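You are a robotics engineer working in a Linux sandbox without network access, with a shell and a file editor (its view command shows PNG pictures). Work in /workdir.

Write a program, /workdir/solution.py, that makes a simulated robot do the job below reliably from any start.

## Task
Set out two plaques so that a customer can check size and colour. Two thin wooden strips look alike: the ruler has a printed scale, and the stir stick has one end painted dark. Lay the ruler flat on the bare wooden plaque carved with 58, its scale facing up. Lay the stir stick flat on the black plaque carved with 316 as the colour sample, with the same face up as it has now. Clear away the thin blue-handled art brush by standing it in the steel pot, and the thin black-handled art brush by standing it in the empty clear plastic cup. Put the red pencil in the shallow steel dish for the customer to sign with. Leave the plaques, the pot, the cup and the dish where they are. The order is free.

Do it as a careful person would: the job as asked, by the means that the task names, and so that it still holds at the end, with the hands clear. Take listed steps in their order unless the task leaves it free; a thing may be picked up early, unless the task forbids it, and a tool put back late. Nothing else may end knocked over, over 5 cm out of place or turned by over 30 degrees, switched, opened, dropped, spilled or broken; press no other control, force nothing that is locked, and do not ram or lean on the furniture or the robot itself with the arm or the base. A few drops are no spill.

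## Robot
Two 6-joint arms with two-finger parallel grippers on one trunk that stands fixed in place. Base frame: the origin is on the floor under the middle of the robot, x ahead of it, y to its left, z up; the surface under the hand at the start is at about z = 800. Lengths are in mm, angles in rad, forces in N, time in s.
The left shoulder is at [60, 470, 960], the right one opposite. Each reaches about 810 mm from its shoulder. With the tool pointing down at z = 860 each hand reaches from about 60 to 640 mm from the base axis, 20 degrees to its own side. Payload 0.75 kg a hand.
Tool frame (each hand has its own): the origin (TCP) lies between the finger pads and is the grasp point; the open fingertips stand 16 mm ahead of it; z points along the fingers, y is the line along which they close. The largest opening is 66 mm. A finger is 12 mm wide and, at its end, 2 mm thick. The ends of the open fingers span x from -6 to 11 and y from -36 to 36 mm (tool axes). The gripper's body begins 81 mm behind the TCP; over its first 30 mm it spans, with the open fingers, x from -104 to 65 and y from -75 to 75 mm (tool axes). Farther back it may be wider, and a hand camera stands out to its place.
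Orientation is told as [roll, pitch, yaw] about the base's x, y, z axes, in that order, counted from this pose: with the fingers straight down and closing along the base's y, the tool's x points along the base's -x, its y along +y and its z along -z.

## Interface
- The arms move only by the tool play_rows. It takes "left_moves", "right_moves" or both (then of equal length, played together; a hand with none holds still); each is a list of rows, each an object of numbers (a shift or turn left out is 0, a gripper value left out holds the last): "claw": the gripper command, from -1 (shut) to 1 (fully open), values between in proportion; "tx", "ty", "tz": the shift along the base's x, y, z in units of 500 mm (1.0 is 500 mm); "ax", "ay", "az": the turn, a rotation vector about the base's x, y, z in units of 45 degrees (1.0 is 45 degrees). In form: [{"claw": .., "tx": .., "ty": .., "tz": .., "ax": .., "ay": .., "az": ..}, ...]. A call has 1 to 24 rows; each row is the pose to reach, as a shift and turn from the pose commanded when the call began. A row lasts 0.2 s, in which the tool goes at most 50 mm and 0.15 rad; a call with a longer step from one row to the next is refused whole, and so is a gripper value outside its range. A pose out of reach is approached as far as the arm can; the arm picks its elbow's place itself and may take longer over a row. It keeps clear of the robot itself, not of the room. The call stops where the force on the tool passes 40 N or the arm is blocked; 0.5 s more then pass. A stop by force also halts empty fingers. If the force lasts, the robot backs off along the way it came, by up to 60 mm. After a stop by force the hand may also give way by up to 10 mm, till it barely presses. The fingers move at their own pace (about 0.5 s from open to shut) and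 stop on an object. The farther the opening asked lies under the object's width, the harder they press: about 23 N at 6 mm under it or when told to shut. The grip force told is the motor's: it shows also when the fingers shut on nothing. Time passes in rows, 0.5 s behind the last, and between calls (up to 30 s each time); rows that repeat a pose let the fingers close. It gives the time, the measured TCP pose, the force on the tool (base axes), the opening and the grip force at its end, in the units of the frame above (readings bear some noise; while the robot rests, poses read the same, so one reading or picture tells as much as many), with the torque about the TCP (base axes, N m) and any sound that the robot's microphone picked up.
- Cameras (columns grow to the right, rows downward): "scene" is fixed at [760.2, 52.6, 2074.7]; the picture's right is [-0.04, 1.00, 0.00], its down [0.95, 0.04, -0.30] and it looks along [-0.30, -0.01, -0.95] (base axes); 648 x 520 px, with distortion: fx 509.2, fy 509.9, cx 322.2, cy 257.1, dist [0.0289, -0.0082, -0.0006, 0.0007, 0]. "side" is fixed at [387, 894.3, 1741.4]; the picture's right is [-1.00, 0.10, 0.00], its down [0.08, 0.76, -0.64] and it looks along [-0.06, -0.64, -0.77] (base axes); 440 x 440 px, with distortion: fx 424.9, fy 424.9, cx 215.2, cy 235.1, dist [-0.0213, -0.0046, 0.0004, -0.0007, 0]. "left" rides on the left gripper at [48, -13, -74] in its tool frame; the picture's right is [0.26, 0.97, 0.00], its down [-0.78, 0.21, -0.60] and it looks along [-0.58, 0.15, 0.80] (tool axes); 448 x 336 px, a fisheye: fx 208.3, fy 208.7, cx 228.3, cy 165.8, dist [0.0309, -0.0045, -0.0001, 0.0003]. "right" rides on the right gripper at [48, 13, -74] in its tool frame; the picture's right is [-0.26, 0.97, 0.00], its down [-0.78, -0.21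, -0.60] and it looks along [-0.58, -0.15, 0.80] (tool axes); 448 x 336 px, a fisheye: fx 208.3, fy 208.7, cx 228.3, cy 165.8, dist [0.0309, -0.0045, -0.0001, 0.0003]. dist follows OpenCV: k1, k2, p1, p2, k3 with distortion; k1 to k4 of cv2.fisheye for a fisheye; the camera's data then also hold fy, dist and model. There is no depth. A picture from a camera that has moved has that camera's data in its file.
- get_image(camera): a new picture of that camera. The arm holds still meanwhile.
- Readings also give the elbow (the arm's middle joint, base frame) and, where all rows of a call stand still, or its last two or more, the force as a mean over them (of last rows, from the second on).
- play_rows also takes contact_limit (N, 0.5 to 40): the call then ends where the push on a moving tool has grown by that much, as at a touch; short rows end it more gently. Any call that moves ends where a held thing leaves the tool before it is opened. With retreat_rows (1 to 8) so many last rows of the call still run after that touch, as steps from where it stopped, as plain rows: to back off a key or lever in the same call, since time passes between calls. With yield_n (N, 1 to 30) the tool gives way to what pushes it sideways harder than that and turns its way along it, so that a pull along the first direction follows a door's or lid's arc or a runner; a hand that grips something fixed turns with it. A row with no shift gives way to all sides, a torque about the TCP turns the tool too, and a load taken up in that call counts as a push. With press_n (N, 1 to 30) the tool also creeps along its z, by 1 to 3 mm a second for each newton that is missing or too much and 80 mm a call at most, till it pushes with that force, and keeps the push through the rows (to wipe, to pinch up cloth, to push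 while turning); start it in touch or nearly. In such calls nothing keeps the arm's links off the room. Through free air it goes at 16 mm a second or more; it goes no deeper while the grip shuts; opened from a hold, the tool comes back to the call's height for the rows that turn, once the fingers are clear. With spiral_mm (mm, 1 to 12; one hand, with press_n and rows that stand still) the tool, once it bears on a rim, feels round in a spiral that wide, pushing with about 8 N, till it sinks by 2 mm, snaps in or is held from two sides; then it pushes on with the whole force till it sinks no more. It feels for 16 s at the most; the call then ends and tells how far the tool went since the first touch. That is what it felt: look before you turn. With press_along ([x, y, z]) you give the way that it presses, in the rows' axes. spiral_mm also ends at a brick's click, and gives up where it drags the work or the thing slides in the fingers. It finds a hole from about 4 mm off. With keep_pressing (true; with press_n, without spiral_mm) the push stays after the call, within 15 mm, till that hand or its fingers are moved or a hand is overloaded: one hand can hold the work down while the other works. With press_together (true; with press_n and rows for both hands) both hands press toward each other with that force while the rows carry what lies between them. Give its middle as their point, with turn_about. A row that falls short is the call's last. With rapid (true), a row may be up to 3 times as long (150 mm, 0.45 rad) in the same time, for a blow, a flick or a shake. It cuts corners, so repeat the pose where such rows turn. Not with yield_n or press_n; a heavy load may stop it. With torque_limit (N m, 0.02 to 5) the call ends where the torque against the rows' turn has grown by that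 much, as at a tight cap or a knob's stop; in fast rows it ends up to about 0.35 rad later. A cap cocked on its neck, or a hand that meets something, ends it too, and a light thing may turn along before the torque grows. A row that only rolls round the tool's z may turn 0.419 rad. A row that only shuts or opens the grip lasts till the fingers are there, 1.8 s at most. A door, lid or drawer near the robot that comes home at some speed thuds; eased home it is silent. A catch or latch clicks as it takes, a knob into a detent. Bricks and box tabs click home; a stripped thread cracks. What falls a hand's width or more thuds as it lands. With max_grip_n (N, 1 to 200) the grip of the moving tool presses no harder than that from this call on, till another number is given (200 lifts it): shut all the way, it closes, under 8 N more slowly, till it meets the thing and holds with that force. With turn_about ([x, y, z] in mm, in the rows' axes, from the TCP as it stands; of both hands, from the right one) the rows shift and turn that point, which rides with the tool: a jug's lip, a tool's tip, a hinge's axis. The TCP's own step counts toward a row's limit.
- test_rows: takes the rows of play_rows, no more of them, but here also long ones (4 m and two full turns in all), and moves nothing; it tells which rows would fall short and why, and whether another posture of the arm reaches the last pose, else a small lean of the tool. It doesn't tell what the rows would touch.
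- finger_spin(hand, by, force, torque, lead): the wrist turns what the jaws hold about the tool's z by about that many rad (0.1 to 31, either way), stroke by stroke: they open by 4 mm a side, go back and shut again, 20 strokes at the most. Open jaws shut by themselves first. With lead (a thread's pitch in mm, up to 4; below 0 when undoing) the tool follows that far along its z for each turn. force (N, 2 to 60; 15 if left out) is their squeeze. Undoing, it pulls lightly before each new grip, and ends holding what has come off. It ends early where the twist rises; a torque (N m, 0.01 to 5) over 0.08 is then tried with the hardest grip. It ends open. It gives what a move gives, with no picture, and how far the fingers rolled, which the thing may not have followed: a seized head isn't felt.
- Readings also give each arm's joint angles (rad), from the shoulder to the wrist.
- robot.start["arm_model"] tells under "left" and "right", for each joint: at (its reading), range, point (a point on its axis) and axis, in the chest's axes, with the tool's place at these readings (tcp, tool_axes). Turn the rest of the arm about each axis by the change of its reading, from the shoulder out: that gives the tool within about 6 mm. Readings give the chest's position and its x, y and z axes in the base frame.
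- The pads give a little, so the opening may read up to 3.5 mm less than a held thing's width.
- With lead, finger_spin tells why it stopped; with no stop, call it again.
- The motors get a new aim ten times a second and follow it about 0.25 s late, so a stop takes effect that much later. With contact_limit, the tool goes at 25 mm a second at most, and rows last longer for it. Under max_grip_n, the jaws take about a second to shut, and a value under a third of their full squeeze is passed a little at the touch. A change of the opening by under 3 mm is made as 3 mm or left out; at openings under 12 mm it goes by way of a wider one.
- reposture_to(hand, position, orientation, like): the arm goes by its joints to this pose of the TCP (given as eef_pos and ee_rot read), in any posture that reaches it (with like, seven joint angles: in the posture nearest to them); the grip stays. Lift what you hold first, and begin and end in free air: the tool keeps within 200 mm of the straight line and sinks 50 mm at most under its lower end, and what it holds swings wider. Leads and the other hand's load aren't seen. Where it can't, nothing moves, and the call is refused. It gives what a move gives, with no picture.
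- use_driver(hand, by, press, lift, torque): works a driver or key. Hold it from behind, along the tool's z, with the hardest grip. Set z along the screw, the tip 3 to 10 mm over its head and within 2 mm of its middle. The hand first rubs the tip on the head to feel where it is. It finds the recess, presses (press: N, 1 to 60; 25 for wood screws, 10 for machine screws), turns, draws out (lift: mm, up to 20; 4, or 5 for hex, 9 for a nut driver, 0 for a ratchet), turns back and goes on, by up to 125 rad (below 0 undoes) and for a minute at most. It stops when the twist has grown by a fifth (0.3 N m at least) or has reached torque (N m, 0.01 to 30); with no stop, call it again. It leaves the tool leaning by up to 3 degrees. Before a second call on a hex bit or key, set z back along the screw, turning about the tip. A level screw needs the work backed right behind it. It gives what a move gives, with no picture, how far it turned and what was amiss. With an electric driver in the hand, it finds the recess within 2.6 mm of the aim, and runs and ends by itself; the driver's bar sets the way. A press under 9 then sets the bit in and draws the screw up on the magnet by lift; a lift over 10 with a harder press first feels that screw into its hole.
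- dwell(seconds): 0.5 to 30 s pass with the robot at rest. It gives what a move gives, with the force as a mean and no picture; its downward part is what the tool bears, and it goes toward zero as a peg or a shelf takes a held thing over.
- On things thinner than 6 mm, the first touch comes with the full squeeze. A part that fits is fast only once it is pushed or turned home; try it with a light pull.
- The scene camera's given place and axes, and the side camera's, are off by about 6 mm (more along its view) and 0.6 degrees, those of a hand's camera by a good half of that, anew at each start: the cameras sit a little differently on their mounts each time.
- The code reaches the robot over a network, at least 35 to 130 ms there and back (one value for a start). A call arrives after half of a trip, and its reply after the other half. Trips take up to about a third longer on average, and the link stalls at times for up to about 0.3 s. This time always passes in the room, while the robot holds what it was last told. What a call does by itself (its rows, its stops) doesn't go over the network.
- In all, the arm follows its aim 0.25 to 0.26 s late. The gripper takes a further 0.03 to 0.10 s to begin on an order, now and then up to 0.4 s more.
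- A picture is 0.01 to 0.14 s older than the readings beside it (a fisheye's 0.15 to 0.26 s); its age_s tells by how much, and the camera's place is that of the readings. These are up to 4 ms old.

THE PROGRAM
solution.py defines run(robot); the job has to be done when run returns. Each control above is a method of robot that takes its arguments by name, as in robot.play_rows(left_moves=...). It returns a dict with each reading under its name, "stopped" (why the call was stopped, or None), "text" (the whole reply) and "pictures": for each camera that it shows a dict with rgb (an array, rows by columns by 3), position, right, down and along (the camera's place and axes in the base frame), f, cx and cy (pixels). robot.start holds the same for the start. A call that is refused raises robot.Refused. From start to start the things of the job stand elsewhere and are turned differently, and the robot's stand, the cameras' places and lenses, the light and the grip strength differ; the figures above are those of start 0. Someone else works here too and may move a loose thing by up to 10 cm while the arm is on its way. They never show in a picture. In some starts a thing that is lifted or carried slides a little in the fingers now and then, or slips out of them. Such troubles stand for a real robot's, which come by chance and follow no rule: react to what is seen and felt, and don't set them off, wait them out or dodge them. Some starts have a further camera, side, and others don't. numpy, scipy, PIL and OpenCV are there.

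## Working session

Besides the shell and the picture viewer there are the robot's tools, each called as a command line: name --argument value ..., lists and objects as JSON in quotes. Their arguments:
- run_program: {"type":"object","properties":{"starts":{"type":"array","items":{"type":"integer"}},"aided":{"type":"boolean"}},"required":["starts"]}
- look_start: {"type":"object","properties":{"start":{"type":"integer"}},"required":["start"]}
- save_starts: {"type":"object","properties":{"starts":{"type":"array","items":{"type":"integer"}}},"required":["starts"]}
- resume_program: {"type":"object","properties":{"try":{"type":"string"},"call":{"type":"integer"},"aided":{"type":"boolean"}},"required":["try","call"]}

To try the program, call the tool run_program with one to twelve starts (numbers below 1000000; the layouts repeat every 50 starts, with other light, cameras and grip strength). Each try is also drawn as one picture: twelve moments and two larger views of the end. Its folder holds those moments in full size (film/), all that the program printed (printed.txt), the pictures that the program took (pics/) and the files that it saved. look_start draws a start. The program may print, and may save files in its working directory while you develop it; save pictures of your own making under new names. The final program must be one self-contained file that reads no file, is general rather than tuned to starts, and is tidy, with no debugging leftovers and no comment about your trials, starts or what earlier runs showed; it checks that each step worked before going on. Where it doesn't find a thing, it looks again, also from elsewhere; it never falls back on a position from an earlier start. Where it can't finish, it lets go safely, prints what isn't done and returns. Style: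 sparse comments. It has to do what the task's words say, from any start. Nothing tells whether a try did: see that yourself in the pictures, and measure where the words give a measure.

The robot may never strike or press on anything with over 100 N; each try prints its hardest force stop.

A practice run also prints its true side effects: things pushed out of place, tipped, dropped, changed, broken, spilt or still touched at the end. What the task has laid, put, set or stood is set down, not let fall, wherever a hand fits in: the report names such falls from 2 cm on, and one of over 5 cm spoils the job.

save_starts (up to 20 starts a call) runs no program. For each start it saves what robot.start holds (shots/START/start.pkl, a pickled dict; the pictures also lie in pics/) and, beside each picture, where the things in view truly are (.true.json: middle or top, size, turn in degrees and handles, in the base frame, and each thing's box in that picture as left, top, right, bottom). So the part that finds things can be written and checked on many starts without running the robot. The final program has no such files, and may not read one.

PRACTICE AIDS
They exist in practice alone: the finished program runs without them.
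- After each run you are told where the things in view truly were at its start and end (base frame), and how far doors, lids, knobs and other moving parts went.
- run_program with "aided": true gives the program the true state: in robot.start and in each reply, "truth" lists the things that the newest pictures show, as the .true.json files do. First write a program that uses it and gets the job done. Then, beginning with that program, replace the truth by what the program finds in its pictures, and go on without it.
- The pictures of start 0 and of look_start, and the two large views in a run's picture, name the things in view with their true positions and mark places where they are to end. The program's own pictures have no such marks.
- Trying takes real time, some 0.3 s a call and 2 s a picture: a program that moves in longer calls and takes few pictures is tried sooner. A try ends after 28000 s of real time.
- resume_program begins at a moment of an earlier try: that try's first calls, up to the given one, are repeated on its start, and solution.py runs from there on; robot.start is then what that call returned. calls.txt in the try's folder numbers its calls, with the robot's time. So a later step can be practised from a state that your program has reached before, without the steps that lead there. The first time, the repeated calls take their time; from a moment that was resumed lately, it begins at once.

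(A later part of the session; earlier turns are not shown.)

run_program --starts '[165,166,167,168,171,172,173,174,175,176,177,178]' --aided true

```text
start 165: the program ran to its end; ended at 317 s after 205 calls; force stops 0; side effects: none; picture: runs/031_start165/film.png
truly, at the start (base frame, mm): ruler middle [445.0, -435.0, 801.0], turned -83.0 degrees; bare plaque middle [560.0, -400.0, 809.0], turned -90.0 degrees; stir stick middle [420.0, 90.0, 802.0], turned -90.0 degrees; black plaque middle [560.0, 60.0, 809.0], turned -90.0 degrees; art brush middle [319.0, 258.0, 805.0], turned 0.0 degrees; brush pot middle [422.0, -127.0, 852.0], turned 79.0 degrees; art brush middle [320.0, -408.0, 805.0], turned 64.0 degrees; mixing cup middle [289.0, -210.0, 843.0], turned 36.0 degrees; pencil middle [334.0, 23.0, 804.0], turned -69.0 degrees; steel parts dish middle [472.0, 500.0, 820.0], turned 111.0 degrees
truly, at the end (base frame, mm): ruler middle [562.0, -399.0, 821.0], turned -90.0 degrees; bare plaque middle [560.0, -400.0, 809.0], turned -90.0 degrees; stir stick middle [553.0, 85.0, 821.0], turned -90.0 degrees; black plaque middle [560.0, 60.0, 809.0], turned -90.0 degrees; art brush middle [446.0, -138.0, 899.0], turned -32.0 degrees; brush pot middle [422.0, -127.0, 852.0], turned 79.0 degrees; art brush middle [250.0, -200.0, 890.0], turned 164.0 degrees; mixing cup middle [290.0, -211.0, 843.0], turned 36.0 degrees; pencil middle [438.0, 500.0, 832.0], turned 0.0 degrees; steel parts dish middle [472.0, 500.0, 820.0], turned 111.0 degrees
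Trying again: the pencil has shifted in the fingers.
Trying again: the pencil has shifted in the fingers.
Trying again: the pencil is not where it was.

start 166: the program ran to its end; ended at 458 s after 257 calls; force stops 3, the hardest at 54 N; side effects: ruler tipped; picture: runs/031_start166/film.png
truly, at the start (base frame, mm): ruler middle [377.0, -378.0, 801.0], turned -89.0 degrees; bare plaque middle [514.0, -384.0, 809.0], turned 94.0 degrees; stir stick middle [392.0, 126.0, 802.0], turned 95.0 degrees; black plaque middle [510.0, 111.0, 809.0], turned -90.0 degrees; art brush middle [222.0, 259.0, 805.0], turned 89.0 degrees; brush pot middle [400.0, -110.0, 852.0], turned -90.0 degrees; art brush middle [302.0, -449.0, 805.0], turned 106.0 degrees; mixing cup middle [264.0, -130.0, 843.0], turned 129.0 degrees; pencil middle [265.0, 38.0, 804.0], turned -139.0 degrees; steel parts dish middle [310.0, 477.0, 820.0], turned -83.0 degrees
truly, at the end (base frame, mm): ruler middle [351.0, -511.0, 813.0], turned -169.0 degrees; bare plaque middle [514.0, -384.0, 809.0], turned 94.0 degrees; stir stick middle [510.0, 111.0, 821.0], turned 90.0 degrees; black plaque middle [510.0, 111.0, 809.0], turned -90.0 degrees; art brush middle [400.0, -136.0, 899.0], turned -90.0 degrees; brush pot middle [400.0, -110.0, 852.0], turned -90.0 degrees; art brush middle [287.0, -165.0, 891.0], turned -59.0 degrees; mixing cup middle [264.0, -130.0, 843.0], turned 129.0 degrees; pencil middle [278.0, 495.0, 833.0], turned -31.0 degrees; steel parts dish middle [310.0, 477.0, 820.0], turned -83.0 degrees
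Trying again: the ruler slipped out of the fingers.
Trying again: the ruler lies with its scale down.
Trying again: the ruler slipped out of the fingers.
Trying again: the ruler is not where it was.
Trying again: the right arm did not finish a move (stopped in row 2 (right hand): the force on the tool passed its limit at 51 N (the readings are from after the stop); the commanded pose is now the measured one).
Trying again: the right arm did not finish a move (stopped in row 15 (right hand): the force on the tool passed its limit at 40 N (the readings are from after the stop); the commanded pose is now the measured one).
Trying again: the right arm did not finish a move (stopped in row 2 (right hand): the force on the tool passed its limit at 54 N (the readings are from after the stop); the commanded pose is now the measured one).
Not done: the ruler is not in its place at the bare plaque.

start 167: the program ran to its end; ended at 197 s after 129 calls; force stops 0; side effects: none; picture: runs/031_start167/film.png
truly, at the start (base frame, mm): ruler middle [445.0, -355.0, 801.0], turned -92.0 degrees; bare plaque middle [645.0, -325.0, 809.0], turned -97.0 degrees; stir stick middle [438.0, 200.0, 802.0], turned -93.0 degrees; black plaque middle [560.0, 160.0, 809.0], turned -90.0 degrees; art brush middle [326.0, 322.0, 805.0], turned 94.0 degrees; brush pot middle [434.0, -49.0, 852.0], turned 82.0 degrees; art brush middle [376.0, -480.0, 805.0], turned 89.0 degrees; mixing cup middle [277.0, -150.0, 843.0], turned -6.0 degrees; pencil middle [350.0, 90.0, 804.0], turned 62.0 degrees; steel parts dish middle [476.0, 554.0, 820.0], turned 175.0 degrees
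truly, at the end (base frame, mm): ruler middle [633.0, -322.0, 821.0], turned -96.0 degrees; bare plaque middle [645.0, -325.0, 809.0], turned -97.0 degrees; stir stick middle [551.0, 163.0, 821.0], turned -90.0 degrees; black plaque middle [560.0, 160.0, 809.0], turned -90.0 degrees; art brush middle [459.0, -59.0, 899.0], turned -17.0 degrees; brush pot middle [434.0, -49.0, 852.0], turned 82.0 degrees; art brush middle [236.0, -147.0, 890.0], turned 176.0 degrees; mixing cup middle [277.0, -150.0, 843.0], turned -6.0 degrees; pencil middle [456.0, 587.0, 834.0], turned 120.0 degrees; steel parts dish middle [476.0, 554.0, 820.0], turned 175.0 degrees

start 168: the program ran to its end; ended at 247 s after 156 calls; force stops 0; side effects: none; picture: runs/031_start168/film.png
truly, at the start (base frame, mm): ruler middle [424.0, -439.0, 801.0], turned -90.0 degrees; bare plaque middle [624.0, -440.0, 809.0], turned -91.0 degrees; stir stick middle [446.0, 54.0, 802.0], turned 84.0 degrees; black plaque middle [560.0, 110.0, 809.0], turned -90.0 degrees; art brush middle [305.0, 203.0, 805.0], turned 51.0 degrees; brush pot middle [446.0, -183.0, 852.0], turned -15.0 degrees; art brush middle [400.0, -477.0, 805.0], turned -90.0 degrees; mixing cup middle [326.0, -225.0, 843.0], turned 13.0 degrees; pencil middle [284.0, -16.0, 804.0], turned 81.0 degrees; steel parts dish middle [408.0, 485.0, 820.0], turned 29.0 degrees
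truly, at the end (base frame, mm): ruler middle [613.0, -434.0, 821.0], turned -92.0 degrees; bare plaque middle [624.0, -440.0, 809.0], turned -91.0 degrees; stir stick middle [550.0, 113.0, 821.0], turned 90.0 degrees; black plaque middle [560.0, 110.0, 809.0], turned -90.0 degrees; art brush middle [466.0, -201.0, 899.0], turned -42.0 degrees; brush pot middle [446.0, -183.0, 852.0], turned -15.0 degrees; art brush middle [326.0, -266.0, 890.0], turned -89.0 degrees; mixing cup middle [326.0, -224.0, 843.0], turned 13.0 degrees; pencil middle [373.0, 503.0, 834.0], turned 150.0 degrees; steel parts dish middle [408.0, 485.0, 820.0], turned 29.0 degrees
Trying again: the blue brush is not where it was.

start 171: the program ran to its end; ended at 285 s after 186 calls; force stops 1, the hardest at 40 N; side effects: none; picture: runs/031_start171/film.png
truly, at the start (base frame, mm): ruler middle [411.0, -338.0, 801.0], turned -82.0 degrees; bare plaque middle [610.0, -460.0, 809.0], turned 88.0 degrees; stir stick middle [446.0, 112.0, 802.0], turned 90.0 degrees; black plaque middle [560.0, 110.0, 809.0], turned -90.0 degrees; art brush middle [306.0, 273.0, 805.0], turned 136.0 degrees; brush pot middle [403.0, -96.0, 852.0], turned 90.0 degrees; art brush middle [298.0, -519.0, 805.0], turned 118.0 degrees; mixing cup middle [294.0, -216.0, 843.0], turned 66.0 degrees; pencil middle [301.0, -17.0, 804.0], turned 76.0 degrees; steel parts dish middle [353.0, 476.0, 820.0], turned 86.0 degrees
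truly, at the end (base frame, mm): ruler middle [608.0, -456.0, 821.0], turned -93.0 degrees; bare plaque middle [610.0, -460.0, 809.0], turned 88.0 degrees; stir stick middle [557.0, 138.0, 821.0], turned 89.0 degrees; black plaque middle [565.0, 109.0, 809.0], turned -91.0 degrees; art brush middle [424.0, -112.0, 899.0], turned -33.0 degrees; brush pot middle [403.0, -96.0, 852.0], turned 90.0 degrees; art brush middle [254.0, -216.0, 891.0], turned -178.0 degrees; mixing cup middle [295.0, -216.0, 843.0], turned 66.0 degrees; pencil middle [338.0, 485.0, 834.0], turned 150.0 degrees; steel parts dish middle [356.0, 474.0, 820.0], turned 88.0 degrees
Trying again: the ruler slipped out of the fingers.
Trying again: the ruler slipped out of the fingers.
Trying again: the stir stick slipped out of the fingers.

start 172: the program ran to its end; ended at 254 s after 174 calls; force stops 0; side effects: none; picture: runs/031_start172/film.png
truly, at the start (base frame, mm): ruler middle [413.0, -424.0, 801.0], turned 89.0 degrees; bare plaque middle [538.0, -381.0, 809.0], turned 97.0 degrees; stir stick middle [450.0, 123.0, 802.0], turned 89.0 degrees; black plaque middle [560.0, 110.0, 809.0], turned -90.0 degrees; art brush middle [262.0, 146.0, 805.0], turned 83.0 degrees; brush pot middle [424.0, -97.0, 852.0], turned 0.0 degrees; art brush middle [299.0, -504.0, 805.0], turned 132.0 degrees; mixing cup middle [309.0, -242.0, 843.0], turned 115.0 degrees; pencil middle [293.0, -79.0, 804.0], turned -139.0 degrees; steel parts dish middle [408.0, 463.0, 820.0], turned -177.0 degrees
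truly, at the end (base frame, mm): ruler middle [539.0, -388.0, 821.0], turned 97.0 degrees; bare plaque middle [538.0, -381.0, 809.0], turned 97.0 degrees; stir stick middle [554.0, 127.0, 821.0], turned 90.0 degrees; black plaque middle [560.0, 110.0, 809.0], turned -90.0 degrees; art brush middle [448.0, -108.0, 899.0], turned -27.0 degrees; brush pot middle [424.0, -97.0, 852.0], turned 0.0 degrees; art brush middle [269.0, -244.0, 891.0], turned -178.0 degrees; mixing cup middle [310.0, -242.0, 843.0], turned 115.0 degrees; pencil middle [377.0, 480.0, 833.0], turned 150.0 degrees; steel parts dish middle [408.0, 463.0, 820.0], turned -177.0 degrees
Trying again: the ruler is not where it was.

start 173: the program ran to its end; ended at 229 s after 145 calls; force stops 0; side effects: none; picture: runs/031_start173/film.png
truly, at the start (base frame, mm): ruler middle [420.0, -370.0, 801.0], turned -90.0 degrees; bare plaque middle [590.0, -377.0, 809.0], turned 93.0 degrees; stir stick middle [420.0, 140.0, 802.0], turned -90.0 degrees; black plaque middle [560.0, 111.0, 809.0], turned -90.0 degrees; art brush middle [273.0, 265.0, 805.0], turned -71.0 degrees; brush pot middle [410.0, -112.0, 852.0], turned 117.0 degrees; art brush middle [317.0, -422.0, 805.0], turned -52.0 degrees; mixing cup middle [275.0, -147.0, 843.0], turned 178.0 degrees; pencil middle [311.0, 19.0, 804.0], turned -1.0 degrees; steel parts dish middle [459.0, 461.0, 820.0], turned 1.0 degrees
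truly, at the end (base frame, mm): ruler middle [590.0, -379.0, 821.0], turned -87.0 degrees; bare plaque middle [590.0, -377.0, 809.0], turned 93.0 degrees; stir stick middle [553.0, 134.0, 821.0], turned -90.0 degrees; black plaque middle [560.0, 111.0, 809.0], turned -90.0 degrees; art brush middle [411.0, -138.0, 899.0], turned -88.0 degrees; brush pot middle [410.0, -112.0, 852.0], turned 117.0 degrees; art brush middle [281.0, -187.0, 890.0], turned -79.0 degrees; mixing cup middle [275.0, -146.0, 843.0], turned 178.0 degrees; pencil middle [441.0, 431.0, 833.0], turned 60.0 degrees; steel parts dish middle [459.0, 461.0, 820.0], turned 1.0 degrees
Trying again: the ruler is not where it was.

start 174: the program ran to its end; ended at 233 s after 153 calls; force stops 1, the hardest at 40 N; side effects: none; picture: runs/031_start174/film.png
truly, at the start (base frame, mm): ruler middle [472.0, -553.0, 801.0], turned 83.0 degrees; bare plaque middle [665.0, -428.0, 809.0], turned 81.0 degrees; stir stick middle [492.0, 59.0, 802.0], turned -82.0 degrees; black plaque middle [610.0, 61.0, 809.0], turned -90.0 degrees; art brush middle [344.0, 198.0, 805.0], turned 80.0 degrees; brush pot middle [494.0, -212.0, 852.0], turned 154.0 degrees; art brush middle [315.0, -454.0, 805.0], turned 93.0 degrees; mixing cup middle [357.0, -276.0, 843.0], turned -5.0 degrees; pencil middle [371.0, -106.0, 804.0], turned 95.0 degrees; steel parts dish middle [484.0, 435.0, 820.0], turned 93.0 degrees
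truly, at the end (base frame, mm): ruler middle [653.0, -440.0, 821.0], turned 81.0 degrees; bare plaque middle [665.0, -428.0, 809.0], turned 81.0 degrees; stir stick middle [599.0, 79.0, 821.0], turned -90.0 degrees; black plaque middle [610.0, 61.0, 809.0], turned -90.0 degrees; art brush middle [510.0, -233.0, 899.0], turned -49.0 degrees; brush pot middle [494.0, -212.0, 852.0], turned 154.0 degrees; art brush middle [320.0, -265.0, 891.0], turned 165.0 degrees; mixing cup middle [359.0, -277.0, 843.0], turned -5.0 degrees; pencil middle [453.0, 455.0, 833.0], turned 149.0 degrees; steel parts dish middle [484.0, 435.0, 820.0], turned 93.0 degrees
truly, parts that move: right table drawer slides from 0 (shut) to 320 (open) mm: 0 at the start, 0 to 0 on the way, 0 at the end; middle table drawer slides from 0 (shut) to 320 (open) mm: 0 at the start, 0 to 0 on the way, 0 at the end

start 175: the program ran to its end; ended at 279 s after 171 calls; force stops 0; side effects: none; picture: runs/031_start175/film.png
truly, at the start (base frame, mm): ruler middle [493.0, -442.0, 801.0], turned 84.0 degrees; bare plaque middle [610.0, -350.0, 809.0], turned -90.0 degrees; stir stick middle [470.0, 140.0, 802.0], turned -90.0 degrees; black plaque middle [610.0, 110.0, 809.0], turned -90.0 degrees; art brush middle [392.0, 130.0, 805.0], turned -71.0 degrees; brush pot middle [500.0, -110.0, 852.0], turned -90.0 degrees; art brush middle [316.0, -421.0, 805.0], turned 87.0 degrees; mixing cup middle [363.0, -206.0, 843.0], turned 144.0 degrees; pencil middle [351.0, -104.0, 804.0], turned 177.0 degrees; steel parts dish middle [535.0, 416.0, 820.0], turned -73.0 degrees; right table drawer middle [510.0, -255.0, 701.0], slid to 0.0 (shut 0.0, open 320.0)
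truly, at the end (base frame, mm): ruler middle [610.0, -348.0, 821.0], turned 90.0 degrees; bare plaque middle [610.0, -350.0, 809.0], turned -90.0 degrees; stir stick middle [607.0, 131.0, 821.0], turned -90.0 degrees; black plaque middle [610.0, 110.0, 809.0], turned -90.0 degrees; art brush middle [526.0, -116.0, 899.0], turned -13.0 degrees; brush pot middle [500.0, -110.0, 852.0], turned -90.0 degrees; art brush middle [322.0, -205.0, 891.0], turned 180.0 degrees; mixing cup middle [364.0, -206.0, 843.0], turned 144.0 degrees; pencil middle [515.0, 386.0, 833.0], turned -120.0 degrees; steel parts dish middle [535.0, 416.0, 820.0], turned -73.0 degrees
truly, parts that move: right table drawer slides from 0 (shut) to 320 (open) mm: 0 at the start, 0 to 0 on the way, 0 at the end; middle table drawer slides from 0 (shut) to 320 (open) mm: 0 at the start, 0 to 0 on the way, 0 at the end
Trying again: the black brush is not where it was.
Not done: the black brush is not in its place at the cup.

start 176: the program ran to its end; ended at 283 s after 183 calls; force stops 0; side effects: none; picture: runs/031_start176/film.png
truly, at the start (base frame, mm): ruler middle [500.0, -371.0, 801.0], turned -91.0 degrees; bare plaque middle [675.0, -394.0, 809.0], turned 100.0 degrees; stir stick middle [485.0, 129.0, 802.0], turned -103.0 degrees; black plaque middle [610.0, 111.0, 809.0], turned -90.0 degrees; art brush middle [363.0, 228.0, 805.0], turned 67.0 degrees; brush pot middle [483.0, -101.0, 852.0], turned -7.0 degrees; art brush middle [327.0, -409.0, 805.0], turned 109.0 degrees; mixing cup middle [387.0, -212.0, 843.0], turned 8.0 degrees; pencil middle [303.0, -133.0, 804.0], turned -85.0 degrees; steel parts dish middle [527.0, 445.0, 820.0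], turned -33.0 degrees; right table drawer middle [511.0, -255.0, 701.0], slid to 0.0 (shut 0.0, open 320.0)
truly, at the end (base frame, mm): ruler middle [663.0, -398.0, 821.0], turned -80.0 degrees; bare plaque middle [675.0, -394.0, 809.0], turned 100.0 degrees; stir stick middle [599.0, 128.0, 821.0], turned -90.0 degrees; black plaque middle [610.0, 111.0, 809.0], turned -90.0 degrees; art brush middle [509.0, -106.0, 899.0], turned -12.0 degrees; brush pot middle [483.0, -101.0, 852.0], turned -7.0 degrees; art brush middle [345.0, -201.0, 890.0], turned 164.0 degrees; mixing cup middle [386.0, -210.0, 843.0], turned 14.0 degrees; pencil middle [496.0, 451.0, 832.0], turned -12.0 degrees; steel parts dish middle [527.0, 445.0, 820.0], turned -33.0 degrees
truly, parts that move: right table drawer slides from 0 (shut) to 320 (open) mm: 0 at the start, 0 to 0 on the way, 0 at the end; middle table drawer slides from 0 (shut) to 320 (open) mm: 0 at the start, 0 to 0 on the way, 0 at the end
Trying again: the blue brush is not where it was.

start 177: the program ran to its end; ended at 192 s after 128 calls; force stops 0; side effects: none; picture: runs/031_start177/film.png
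truly, at the start (base frame, mm): ruler middle [420.0, -320.0, 801.0], turned -90.0 degrees; bare plaque middle [560.0, -300.0, 809.0], turned -90.0 degrees; stir stick middle [420.0, 190.0, 802.0], turned -90.0 degrees; black plaque middle [560.0, 161.0, 809.0], turned -90.0 degrees; art brush middle [308.0, 299.0, 805.0], turned 63.0 degrees; brush pot middle [433.0, -34.0, 852.0], turned 0.0 degrees; art brush middle [380.0, -430.0, 805.0], turned -96.0 degrees; mixing cup middle [302.0, -114.0, 843.0], turned -46.0 degrees; pencil middle [365.0, 79.0, 804.0], turned -87.0 degrees; steel parts dish middle [422.0, 554.0, 820.0], turned -147.0 degrees
truly, at the end (base frame, mm): ruler middle [561.0, -300.0, 822.0], turned -90.0 degrees; bare plaque middle [560.0, -300.0, 809.0], turned -90.0 degrees; stir stick middle [560.0, 163.0, 821.0], turned -90.0 degrees; black plaque middle [560.0, 161.0, 809.0], turned -90.0 degrees; art brush middle [458.0, -42.0, 899.0], turned -16.0 degrees; brush pot middle [433.0, -34.0, 852.0], turned 0.0 degrees; art brush middle [322.0, -149.0, 891.0], turned -62.0 degrees; mixing cup middle [302.0, -113.0, 843.0], turned -46.0 degrees; pencil middle [390.0, 573.0, 833.0], turned -31.0 degrees; steel parts dish middle [422.0, 554.0, 820.0], turned -147.0 degrees

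start 178: the program ran to its end; ended at 201 s after 131 calls; force stops 0; side effects: none; picture: runs/031_start178/film.png
truly, at the start (base frame, mm): ruler middle [484.0, -335.0, 801.0], turned -101.0 degrees; bare plaque middle [714.0, -341.0, 809.0], turned -87.0 degrees; stir stick middle [476.0, 201.0, 802.0], turned -92.0 degrees; black plaque middle [610.0, 161.0, 809.0], turned -90.0 degrees; art brush middle [351.0, 264.0, 805.0], turned 127.0 degrees; brush pot middle [455.0, -64.0, 852.0], turned -91.0 degrees; art brush middle [320.0, -421.0, 805.0], turned 88.0 degrees; mixing cup middle [381.0, -171.0, 843.0], turned 176.0 degrees; pencil middle [382.0, 79.0, 804.0], turned -64.0 degrees; steel parts dish middle [520.0, 559.0, 820.0], turned 49.0 degrees
truly, at the end (base frame, mm): ruler middle [693.0, -344.0, 821.0], turned -87.0 degrees; bare plaque middle [714.0, -341.0, 809.0], turned -87.0 degrees; stir stick middle [601.0, 186.0, 821.0], turned -90.0 degrees; black plaque middle [610.0, 161.0, 809.0], turned -90.0 degrees; art brush middle [477.0, -79.0, 899.0], turned -30.0 degrees; brush pot middle [455.0, -64.0, 852.0], turned -91.0 degrees; art brush middle [341.0, -161.0, 891.0], turned 165.0 degrees; mixing cup middle [381.0, -171.0, 843.0], turned 176.0 degrees; pencil middle [481.0, 561.0, 833.0], turned 0.0 degrees; steel parts dish middle [520.0, 559.0, 820.0], turned 49.0 degrees
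truly, parts that move: right table drawer slides from 0 (shut) to 320 (open) mm: 0 at the start, 0 to 0 on the way, 0 at the end; middle table drawer slides from 0 (shut) to 320 (open) mm: 0 at the start, 0 to 0 on the way, 0 at the end
```

```bash
cd /workdir; grep -n "" runs/031_start166/log.txt | sed -n '8,175p' | cut -d: -f2- | grep -v "look scene\|  press" | cut -c1-175 | awk '/PICK (pencil|blue|black|stir)/{skip=1} /PICK ruler|DRAG/{skip=0} !skip' | head -100; grep "PICK\|SETBACK\|SEAT\|DRAG" runs/031_start166/log.txt | cut -c1-130
```

```text
[3] FOUND pot [0.89, 397.5, -112.5, 0.0]
[3] FOUND cup [0.8, 262.5, -132.5, 0.0]
[3] SURVEY ruler [-1. -1.] stir st [-1. -2.] bare pl [-1. -3.] black p [-3. -2.] blue br [-2. -2.] black b [-1. -0.] pencil [-2. -4.] pot [-2. -2.] cup [-2. -2.] dish [-2. -2.
[3] PICK ruler>bare plaque right cost 0 spot 0 pitch 0 flip 0 goal [ 0.   0.  21.5] carry
[4]  move r  [ 376. -375. 1020.] err [-3.7  0.8 -1.4] [-0.2  0.4  0. ] F [-7.2, -1.2, -1.2] o 49.9 t 11.3
[5] ALIGN right True [ 0.8  2.5 -1.1]
[5] look right barepla:68/68 blackbr:35/35 e:6/6 blackpl:16/17 bluebru:1/1 fingers:40/40 nearedg:17/17 pencil:8/8 e:3/3 pot:22/26 ruler:74/74 e:5/5 stirsti:14/14 e:4/4  dr [-1
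[6]  move r  [ 376. -377.  916.] err [1.4 0.4 2.8] [ 0.1 -0.2  0.4] F [1.6, 1.7, 6.0] o 49.9 t 13.0
[7] look right barepla:61/61 blackbr:33/33 e:6/6 blackpl:12/12 fingers:40/40 nearedg:11/11 pencil:6/6 e:3/3 ruler:78/78 e:5/5  dr [-0.1 -1.1  0.6][ 0.  -0.1 -0.1]
[8]  move r  [ 376. -378.  851.] err [ 0.5 -0.4 -1.9] [ 0.1 -0.  -0.1] F [2.4, 0.9, 5.3] o 49.9 t 15.1
[9]  move r  [ 376. -378.  827.] err [ 0.6 -0.5  1.3] [ 0.1 -0.  -0.3] F [2.6, -0.4, 6.6] o 49.9 t 16.3
[10] look right barepla:27/27 blackbr:14/14 e:3/3 blackpl:6/6 fingers:39/40 pencil:6/6 e:3/3 ruler:74/74 e:5/5 stirsti:0/0  dr [ 0.5 -0.3 -0.3][-0.  -0.1  0. ]
[10] PRINT True
[11]  move r  [ 377. -378.  818.] err [ 0.4 -0.7 -0.1] [-0.1 -0.  -0.4] F [2.9, -0.2, 5.5] o 49.9 t 17.6
[13]  touched [ 0.2 -0.8 -0.3]
[14]  jaws 0 -> 32.9 32.2 [ 376.7 -379.1  816. ] 
[15]  move r  [ 377. -379.  851.] err [ 0.2  0.8 -1.8] [-0.3 -0.1 -0. ] F [0.5, -0.8, -10.0] o 32.9 t 23.6
[16] look right barepla:32/32 blackbr:23/23 e:6/6 blackpl:5/5 nearedg:1/1 ruler:46/46 e:1/1  dr [-0.4 -0.1 -0.3][0. 0. 0.] grip [-0.3 -0.   0.1][-0.5 -0.2 -0.2] est-true [ 0.1
[16] DELIVER ruler>bare plaque right cost 0 spot -1 pitch -0 flip 0 goal [ 0.   0.  21.5] carry
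[17] TEXT stopped in row 5 (right hand): the held thing left the tool; the commanded pose is now the measured one
[17] SETBACK the ruler slipped out of the fingers
[18]  move r  [ 471. -378.  931.] err [-0.7  0.1  3.9] [ 0.3 -0.4 -0.2] F [0.8, 0.1, -8.7] o 0.0 t 28.8
[19]  move r  [ 105. -225. 1100.] err [ 1.8 -0.5  0. ] [0.2 0.2 0. ] F [4.0, 12.1, 5.9] o 66.0 t 32.2
[20] FOUND {'ruler': [1.0, 426.28, -375.43, 1.62]}
[20] SEAT ruler 800.0 [0. 0. 0.]
[20] SURVEY ruler [-0. -1.] stir st [-1. -1.] bare pl [-0. -3.] black p [-2. -2.] blue br [-2. -1.] black b [-1. -1.] pencil [-2. -3.] pot [-1. -1.] cup [-2. -2.] dish [-2. -1
[124] DRAG ruler>bare plaque right cost 30 spot -0 pitch 0 flip 1 goal [ 387.4 -379.   800. ] drag [-39.9  -2.3   0. ]
[126]  move r  [ 428. -380.  919.] err [-0.4  1.5  1.2] [-0.1  0.2 -0.2] F [1.6, 0.5, 5.7] o 0.0 t 225.8
[127] look right barepla:21/21 nearedg:16/16 ruler:20/20  dr [ 0.8 -0.   0.4][-0.  -0.2 -0. ]
[128]  move r  [ 427. -380.  854.] err [-0.4 -0.1 -0.5] [ 0.2 -0.1  0.2] F [2.5, 1.4, 6.0] o 0.0 t 227.9
[129]  move r  [ 427. -380.  830.] err [ 0.6 -2.   0. ] [-0.3  0.  -0.3] F [2.4, 0.6, 6.2] o 0.0 t 229.0
[130]  move r  [ 427. -380.  830.] err [-0.4  2.2 -0.7] [ 0.1 -0.1  0.4] F [3.3, 0.2, 5.5] o 0.0 t 230.0
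[131]  move r  [ 427. -380.  830.] err [-1.4 -0.3 -1.1] [0.  0.3 0.1] F [-0.1, 0.9, 1.4] o 0.0 t 231.0
[132]  move r  [ 427. -380.  830.] err [-1.4 -0.8 -1.2] [ 0.   0.3 -0.2] F [-0.8, -0.2, 3.0] o 0.0 t 231.9
[3] PICK ruler>bare plaque right cost 0 spot 0 pitch 0 flip 0 goal [ 0.   0.  21.5] carry
[17] SETBACK the ruler slipped out of the fingers
[20] SEAT ruler 800.0 [0. 0. 0.]
[20] PICK stir stick>black plaque left cost 1 spot 15 pitch 0 flip 0 goal [ 0.  0. 24.] carry
[46] PICK pencil>dish left cost 0 spot -12 pitch 0 flip 0 goal [-30.5  30.5  36.6] carry
[71] SEAT pencil 841.0 [0. 0. 0.]
[71] PICK blue brush>pot left cost 16 spot 25 pitch 10 flip 1 goal [ -0.  -29.9 108.6] carry
[99] PICK black brush>cup right cost 2 spot 15 pitch 0 flip 1 goal [ 23.1 -40.  101. ] carry
[124] DRAG ruler>bare plaque right cost 30 spot -0 pitch 0 flip 1 goal [ 387.4 -379.   800. ] drag [-39.9  -2.3   0. ]
[134] SETBACK the ruler lies with its scale down
[138] DRAG ruler>bare plaque right cost 30 spot 0 pitch 0 flip 1 goal [ 387.4 -379.   800. ] drag [-39.9  -2.3   0. ]
[153] SEAT ruler 800.0 [0. 0. 0.]
[153] PICK ruler>table right cost 18 spot 0 pitch 0 flip 0 goal [0. 0. 2.] carry
[165] SETBACK the ruler slipped out of the fingers
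[168] SEAT ruler 812.6 [-1.  -4.7 -0. ]
[168] PICK ruler>table right cost 16 spot 15 pitch 0 flip 0 goal [0. 0. 2.] carry
[173] SETBACK the ruler is not where it was
[177] SEAT ruler 810.8 [ 0.  -4.1  0. ]
[177] PICK ruler>table right cost 16 spot 15 pitch 0 flip 0 goal [0. 0. 2.] carry
[194] SETBACK the right arm did not finish a move (stopped in row 2 (right hand): the force on the tool passed its limit at 51 N (
[200] SEAT ruler 811.1 [-0.9 -4.2 -0. ]
[204] PICK ruler>table right cost 15 spot 30 pitch 0 flip 0 goal [0. 0. 2.] carry
[217] SETBACK the right arm did not finish a move (stopped in row 15 (right hand): the force on the tool passed its limit at 40 N 
[224] SEAT ruler 810.9 [-0.9 -4.1 -0. ]
[228] PICK ruler>table right cost 17 spot 30 pitch 0 flip 0 goal [0. 0. 2.] carry
[247] SETBACK the right arm did not finish a move (stopped in row 2 (right hand): the force on the tool passed its limit at 54 N (
[253] SEAT ruler 811.2 [ 0.  -4.2  0. ]
```

View /workdir/runs/031_start166/film.png

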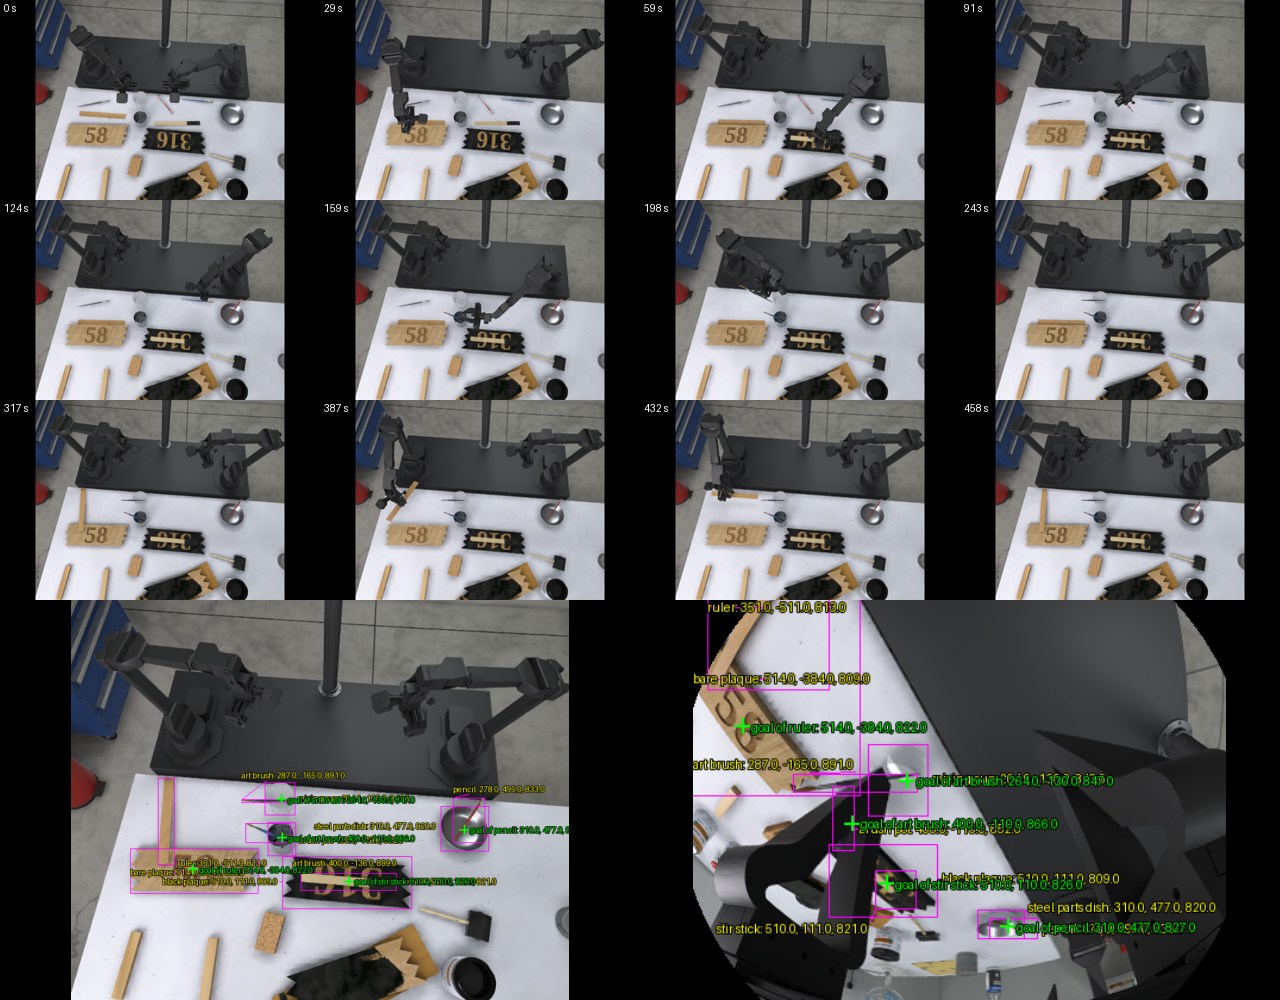

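```bash
cd /workdir; awk -F'[][]' '$2>=153' runs/031_start166/log.txt | grep -v "look scene\|  press\|SURVEY" | sed 's/look right.*\(ruler:[0-9/]*\).* dr/look \1 dr/' | cut -c1-190 | head -120
```

```text
[153] FOUND {'ruler': [1.0, 391.3, -377.27, 1.62]}
[153] SEAT ruler 800.0 [0. 0. 0.]
[153] PICK ruler>table right cost 18 spot 0 pitch 0 flip 0 goal [0. 0. 2.] carry
[154]  move r  [ 391. -374.  916.] err [ 1.3 -0.7 -0.9] [-0.4 -0.1  0.1] F [-0.9, 0.5, 5.6] o 49.9 t 280.8
[155] look ruler:79/79 dr [-0.3  0.7  0.3][-0.1  0.1 -0.1]
[156]  move r  [ 392. -375.  851.] err [-1.8  0.7  0.5] [-0.4  0.2  0.1] F [0.3, 0.6, 5.4] o 49.9 t 282.9
[157]  move r  [ 392. -375.  827.] err [ 0.7 -0.5 -0.7] [ 0.3  0.2 -0.3] F [2.9, 2.7, 4.7] o 49.9 t 284.1
[158] look ruler:73/73 dr [-0.3 -0.3  0.2][-0.2  0.1  0. ]
[158] PRINT False
[159]  move r  [ 392. -373.  818.] err [-1.   0.3  1.3] [-0.1 -0.2  0.1] F [2.4, -0.3, 6.4] o 49.9 t 285.4
[161]  touched [-1.   0.6  0.8]
[162]  jaws 0 -> 32.9 33.6 [ 389.3 -372.9  816.5] 
[163]  move r  [ 389. -373.  852.] err [1.6 0.5 1.2] [ 0.  -0.2 -0.1] F [0.9, 0.1, -10.6] o 32.9 t 291.4
[164] look ruler:50/50 dr [ 0.1 -0.  -0.4][0.1 0.1 0. ] grip [ 0.1 -0.   0.4][-0.2  0.   0.2] est-true [-0.7 -0.3 -0.7] tilt 0/180 yaw 93/-87.0
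[164] DELIVER ruler>table right cost 1 spot 1 pitch -0 flip 0 goal [0. 0. 2.] carry
[165] TEXT stopped in row 20 (right hand): the held thing left the tool; the commanded pose is now the measured one
[165] SETBACK the ruler slipped out of the fingers
[166]  move r  [ 375. -434.  941.] err [2.4 0.4 4.2] [ 0.  -0.7 -0. ] F [0.1, 0.6, -7.9] o 0.0 t 299.4
[167]  move r  [ 105. -225. 1100.] err [ 0.  -1.7 -0.3] [ 0.4 -0.1  0.6] F [1.8, 3.0, -4.5] o 66.0 t 302.4
[168] FOUND {'ruler': [0.77, 375.94, -433.45, 0.21]}
[168] SEAT ruler 812.6 [-1.  -4.7 -0. ]
[168] PICK ruler>table right cost 16 spot 15 pitch 0 flip 0 goal [0. 0. 2.] carry
[169]  move r  [ 390. -424.  930.] err [-0.4  3.2 -1. ] [-0.2  0.5  0.3] F [0.4, 0.8, 6.0] o 49.9 t 306.8
[170] look ruler:72/73 dr [-0.2  0.5  0.3][ 0.  -0.1  0.1]
[171]  move r  [ 390. -424.  865.] err [ 0.1 -0.6  1.1] [-0.1 -0.3 -0.4] F [2.1, 1.0, 6.6] o 49.9 t 308.9
[172]  move r  [ 390. -424.  841.] err [ 0.7 -0.4 -0.6] [-0.1 -0.1 -0.2] F [1.7, -0.1, 5.6] o 49.9 t 310.1
[173] look ruler:11/70 dr [-0.1 -0.3 -0.2][-0.1  0.  -0. ]
[173] SETBACK the ruler is not where it was
[174]  jaws 49.9 -> 49.9 0.1 [ 390.5 -424.5  840.5] 
[175]  move r  [ 390. -425.  900.] err [-0.7 -0.6  0.9] [ 0.2  0.2 -0.1] F [-0.1, 0.8, -10.3] o 49.9 t 314.2
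[176]  move r  [ 105. -225. 1100.] err [ 3.8 -2.3 -1.8] [ 0.  -0.1  0.1] F [1.5, 1.8, -7.9] o 66.0 t 317.2
[177] FOUND {'ruler': [0.86, 344.33, -524.65, 0.16]}
[177] SEAT ruler 810.8 [ 0.  -4.1  0. ]
[177] PICK ruler>table right cost 16 spot 15 pitch 0 flip 0 goal [0. 0. 2.] carry
[178]  move r  [ 362. -517.  928.] err [-4.1  2.3  1.2] [0.1 0.  0. ] F [1.5, 2.1, 6.4] o 49.9 t 321.6
[179] look ruler:72/74 dr [-0.8  0.8 -0.3][ 0.  -0.1  0.1]
[180]  move r  [ 362. -517.  863.] err [-0.6  2.  -0.1] [ 0.   0.1 -0. ] F [2.4, 0.4, 6.5] o 49.9 t 323.7
[181]  move r  [ 362. -517.  839.] err [ 0.9 -0.2  0. ] [0.1 0.1 0. ] F [2.1, 0.1, 6.1] o 49.9 t 324.9
[182] look ruler:67/70 dr [-0.3 -0.1  0.3][-0. -0. -0.]
[182] PRINT False
[183]  move r  [ 362. -517.  830.] err [ 0.5 -0.4 -0. ] [ 0.   0.  -0.1] F [1.7, 0.8, 6.4] o 49.9 t 326.3
[186]  touched [  1.   -0.6 -11.6]
[187]  jaws 0 -> 31.0 32.6 [ 363.3 -517.7  816.8] 
[188]  move r  [ 363. -518.  852.] err [-0.9 -0.1 -0.1] [-0.1  0.2  0.1] F [0.3, 0.3, -10.1] o 31.0 t 333.7
[189] look ruler:38/39 dr [-0.   0.  -0.2][ 0.  0. -0.] grip [-0.1 -0.   0.1][ 0.3 -0.1 -0.1] est-true [-0.6 -2.7  0.1] tilt 4/176 yaw 12/-168.0
[189] DELIVER ruler>table right cost 7 spot 15 pitch -0 flip 0 goal [0. 0. 2.] carry
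[191]  move r  [ 260. -459.  842.] err [ 1.5  0.2 -0.4] [-0.3 -0.1  0.3] F [0.6, -0.5, 8.0] o 31.3 t 340.1
[192] look ruler:45/45 dr [-0.1  0.1 -0.2][-0.  -0.  -0.1] grip [-3.1  0.1 -0. ][  0.5 -11.6  -0.1] est-true [-1.2 -6.2 -0.6] tilt 12/168 yaw -90/90.0
[193]  move r  [ 260. -456.  821.] err [ 0.7 -1.5 -0.1] [-0.  -0.  -0.3] F [-0.4, 2.0, 5.2] o 31.3 t 342.1
[194] TEXT stopped in row 2 (right hand): the force on the tool passed its limit at 51 N (the readings are from after the stop); the commanded pose is now the measured one
[194] SETBACK the right arm did not finish a move (stopped in row 2 (right hand): the force on the tool passed its limit at 51 N (the readings are from after the stop); the commanded pose is
[195]  move r  [ 260. -457.  876.] err [ 3.2 -0.4  1.9] [-0.3 -0.7  0.1] F [0.9, 2.2, -10.4] o 31.3 t 345.5
[196]  move r  [ 263. -457. 1090.] err [-0.7 -0.2 -1.3] [ 0.2  0.1 -0.3] F [1.8, -1.7, -8.0] o 31.3 t 348.1
[197]  move r  [ 363. -518. 1090.] err [ 1.5 -0.9  0.4] [ 0.2  0.1 -0.4] F [-10.3, 2.9, -7.0] o 31.3 t 353.4
[198]  move r  [ 363. -518.  852.] err [-0.4  0.9  2.6] [-0.3 -0.1  0.2] F [2.1, -0.2, 5.3] o 31.3 t 357.0
[199]  move r  [ 363. -518.  831.] err [ 1.1 -0.3 -0.1] [0.3 0.1 0.1] F [3.5, 0.0, 7.7] o 31.2 t 358.2
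[200]  move r  [ 363. -518.  819.] err [ 0.1 -0.3 -0.7] [-0.1 -0.2  0.1] F [0.9, -0.2, 7.0] o 31.2 t 359.1
[200] SEAT ruler 811.1 [-0.9 -4.2 -0. ]
[201]  jaws 45 -> 45.1 0.0 [ 363.2 -517.7  818.3] 
[202]  move r  [ 360. -519.  868.] err [-0.8  0.8 -0.1] [-0.3  0.1 -0.1] F [0.5, 0.8, -10.1] o 45.1 t 363.5
[203]  move r  [ 105. -225. 1100.] err [ 2.4 -4.3 -0.2] [-0.  -0.1 -0.1] F [1.9, 0.8, -7.6] o 66.0 t 367.0
[204] PICK ruler>table right cost 15 spot 30 pitch 0 flip 0 goal [0. 0. 2.] carry
[205]  move r  [ 377. -514.  930.] err [-2.6  2.6 -0. ] [ 0.3  0.3 -0.3] F [0.8, 0.3, 5.6] o 49.9 t 371.2
[206] look ruler:69/70 dr [-0.2  0.8  0.3][ 0.  -0.   0.1]
[207]  move r  [ 376. -514.  865.] err [-0.8 -0.8 -0.3] [ 0.2 -0.  -0.1] F [2.1, 1.5, 6.5] o 49.9 t 373.3
[208]  move r  [ 376. -514.  841.] err [ 0.3  0.3 -0.1] [-0.2 -0.3  0.4] F [1.7, -1.1, 6.4] o 49.9 t 374.4
[209] look ruler:66/67 dr [-0.8 -0.   0.6][-0.1  0.  -0. ]
[209] PRINT False
[210]  move r  [ 376. -514.  831.] err [0.1 1.6 0.3] [-0.1  0.1 -0.2] F [1.6, -1.3, 5.5] o 49.9 t 375.8
[213]  touched [  0.6   1.3 -11.7]
[214]  jaws 0 -> 30.9 33.2 [ 376.  -511.2  817.9] 
[215]  move r  [ 376. -511.  853.] err [ 0.6 -0.4 -0.9] [0.2 0.1 0. ] F [0.5, 0.6, -10.3] o 30.9 t 383.2
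[216] look ruler:39/40 dr [-0.1  0.1 -0.3][ 0.  0. -0.] grip [-1.4 -0.   0. ][-0.5 -0.1 -0.6] est-true [ 0.5 -1.5  0.4] tilt 4/176 yaw 12/-168.0
[216] DELIVER ruler>table right cost 6 spot 28 pitch -0 flip 0 goal [0. 0. 2.] carry
[217] TEXT stopped in row 15 (right hand): the force on the tool passed its limit at 40 N (the readings are from after the stop); the commanded pose is now the measured one
[217] SETBACK the right arm did not finish a move (stopped in row 15 (right hand): the force on the tool passed its limit at 40 N (the readings are from after the stop); the commanded pose i
[218]  move r  [ 336. -500.  958.] err [0.1 0.8 0.3] [ 0.1  0.4 -1. ] F [1.4, 1.3, -9.6] o 30.4 t 389.6
[219]  move r  [ 336. -499. 1090.] err [0.5 0.4 0.7] [ 0.2 -0.1 -0.1] F [0.8, -0.3, -7.4] o 30.4 t 391.5
[220]  move r  [ 376. -511. 1090.] err [ 1.3 -1.1 -0.1] [ 0.4  0.2 -0.2] F [-11.0, 2.6, -8.6] o 30.4 t 394.3
[221]  move r  [ 376. -511.  853.] err [-2.4  1.5  0.4] [-0.1  0.1  0.2] F [1.5, -1.6, 6.1] o 30.4 t 397.1
[222]  move r  [ 376. -511.  832.] err [-0.2  0.1  0. ] [-0.1 -0.3  0.2] F [3.7, 1.0, 7.7] o 30.4 t 398.2
[223]  move r  [ 376. -511.  820.] err [-1.7 -1.1 -1.1] [-0.1  0.7 -0. ] F [-4.3, 0.6, 6.0] o 30.4 t 399.2
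[224]  move r  [ 376. -511.  820.] err [ 0.8 -0.2 -0.8] [ 0.4 -0.   0.1] F [7.6, 0.0, -6.4] o 30.4 t 400.2
[224] SEAT ruler 810.9 [-0.9 -4.1 -0. ]
[225]  jaws 45 -> 45.4 0.2 [ 376.8 -511.3  819.7] 
[226]  move r  [ 373. -512.  870.] err [ 2.3 -0.9  1.3] [-0.5 -0.4 -0. ] F [0.1, 1.1, -9.1] o 45.4 t 404.4
[227]  move r  [ 105. -225. 1100.] err [ 1.1 -0.4 -1.1] [ 0.1 -0.1 -0.2] F [1.6, 1.5, -7.9] o 66.0 t 407.8
[228] PICK ruler>table right cost 17 spot 30 pitch 0 flip 0 goal [0. 0. 2.] carry
[229]  move r  [ 383. -510.  930.] err [0.  1.4 1.5] [0.3 0.1 0.1] F [1.2, 0.4, 6.7] o 49.9 t 411.8
[230] look ruler:68/70 dr [-0.4  0.3  0.1][ 0.  -0.1  0. ]
[231]  move r  [ 384. -510.  865.] err [-0.4  0.2 -0. ] [ 0.3  0.2 -0.1] F [2.3, 0.4, 6.3] o 49.9 t 413.9
[232]  move r  [ 384. -510.  841.] err [-0.9 -2.2 -0.8] [-0.4  0.1  0. ] F [1.7, -1.3, 6.8] o 49.9 t 415.1
[233]  move r  [ 384. -510.  841.] err [-0.4  1.  -0.7] [ 0.2 -0.  -0.2] F [-8.7, -0.2, 0.9] o 49.9 t 416.1
[234] look ruler:66/67 dr [-0.4 -0.  -0.3][-0.  0.  0.]
[234] PRINT False
[235]  move r  [ 384. -509.  831.] err [-0.2  0.7  0.4] [ 0.1 -0.3 -0.4] F [3.0, 1.4, 6.2] o 49.9 t 417.4
[239]  touched [ -0.2   0.5 -12.5]
[240]  jaws 0 -> 30.8 32.3 [ 383.7 -507.1  817. ] 
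[241]  move r  [ 384. -507.  852.] err [ 1.3 -1.3  0.6] [ 0.  -0.   0.4] F [0.1, 0.6, -8.9] o 30.8 t 426.2
[242] look ruler:40/40 dr [ 0.  -0.1  0.1][-0. -0. -0.] grip [-0.9 -0.   0.2][-0.7  0.1 -0.5] est-true [ 1.3 -2.2 -0. ] tilt 4/176 yaw 12/-168.0
[242] DELIVER ruler>table right cost 7 spot 28 pitch 0 flip 0 goal [0. 0. 2.] carry
[244]  move r  [ 260. -472.  841.] err [-1.4 -0.3  0.8] [-0.1  0.4  0.3] F [1.2, 0.6, 7.2] o 30.6 t 432.7
[245] look ruler:37/37 dr [-0.   0.1 -0.2][-0.  -0.  -0.1] grip [-1.3  0.   0.1][-0.7  0.1 -0.5] est-true [-1.  -4.4 -0.5] tilt 0/180 yaw -90/90.0
[246]  move r  [ 260. -471.  820.] err [ 0.9  1.5 -1.2] [ 0.4 -0.2 -0.5] F [1.4, -0.1, 7.3] o 30.6 t 434.1
[247] TEXT stopped in row 2 (right hand): the force on the tool passed its limit at 54 N (the readings are from after the stop); the commanded pose is now the measured one
[247] SETBACK the right arm did not finish a move (stopped in row 2 (right hand): the force on the tool passed its limit at 54 N (the readings are from after the stop); the commanded pose is
[248]  move r  [ 261. -470.  876.] err [ 3.5 -0.4  0.7] [-0.2 -0.6  0.2] F [1.2, 1.5, -10.5] o 30.6 t 437.7
[249]  move r  [ 265. -471. 1090.] err [ 0.3 -0.9  0.8] [-0.1 -0.4 -0.1] F [1.0, 2.1, -7.7] o 30.6 t 440.4
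[250]  move r  [ 384. -507. 1090.] err [-1.1  0.1 -0.3] [-0.3  0.5 -0.3] F [-10.8, 1.7, -7.1] o 30.6 t 445.6
[251]  move r  [ 384. -507.  852.] err [0.5 0.8 0.9] [-0.  0. -0.] F [1.8, -0.2, 6.7] o 30.6 t 448.5
[252]  move r  [ 384. -507.  831.] err [ 0.6 -0.3 -0.2] [ 0.  -0.1  0.1] F [2.4, 1.1, 6.1] o 30.6 t 449.6
[253]  move r  [ 384. -507.  819.] err [-0.  -0.1  0.8] [ 0.   0.1 -0.4] F [2.2, -0.3, 5.5] o 30.6 t 450.6
[253] SEAT ruler 811.2 [ 0.  -4.2  0. ]
[254]  jaws 45 -> 44.5 0.1 [ 383.8 -506.7  820.2] 
[255]  move r  [ 380. -507.  870.] err [0.1 0.  0.2] [ 0.  -0.2  0.2] F [0.2, 0.8, -9.9] o 44.5 t 454.9
[256]  move r  [ 105. -225. 1100.] err [-0.1 -3.6 -0.8] [-0.  -0.4 -0. ] F [1.4, 0.8, -7.5] o 65.5 t 458.4
[257] cpu 57.469567023
```

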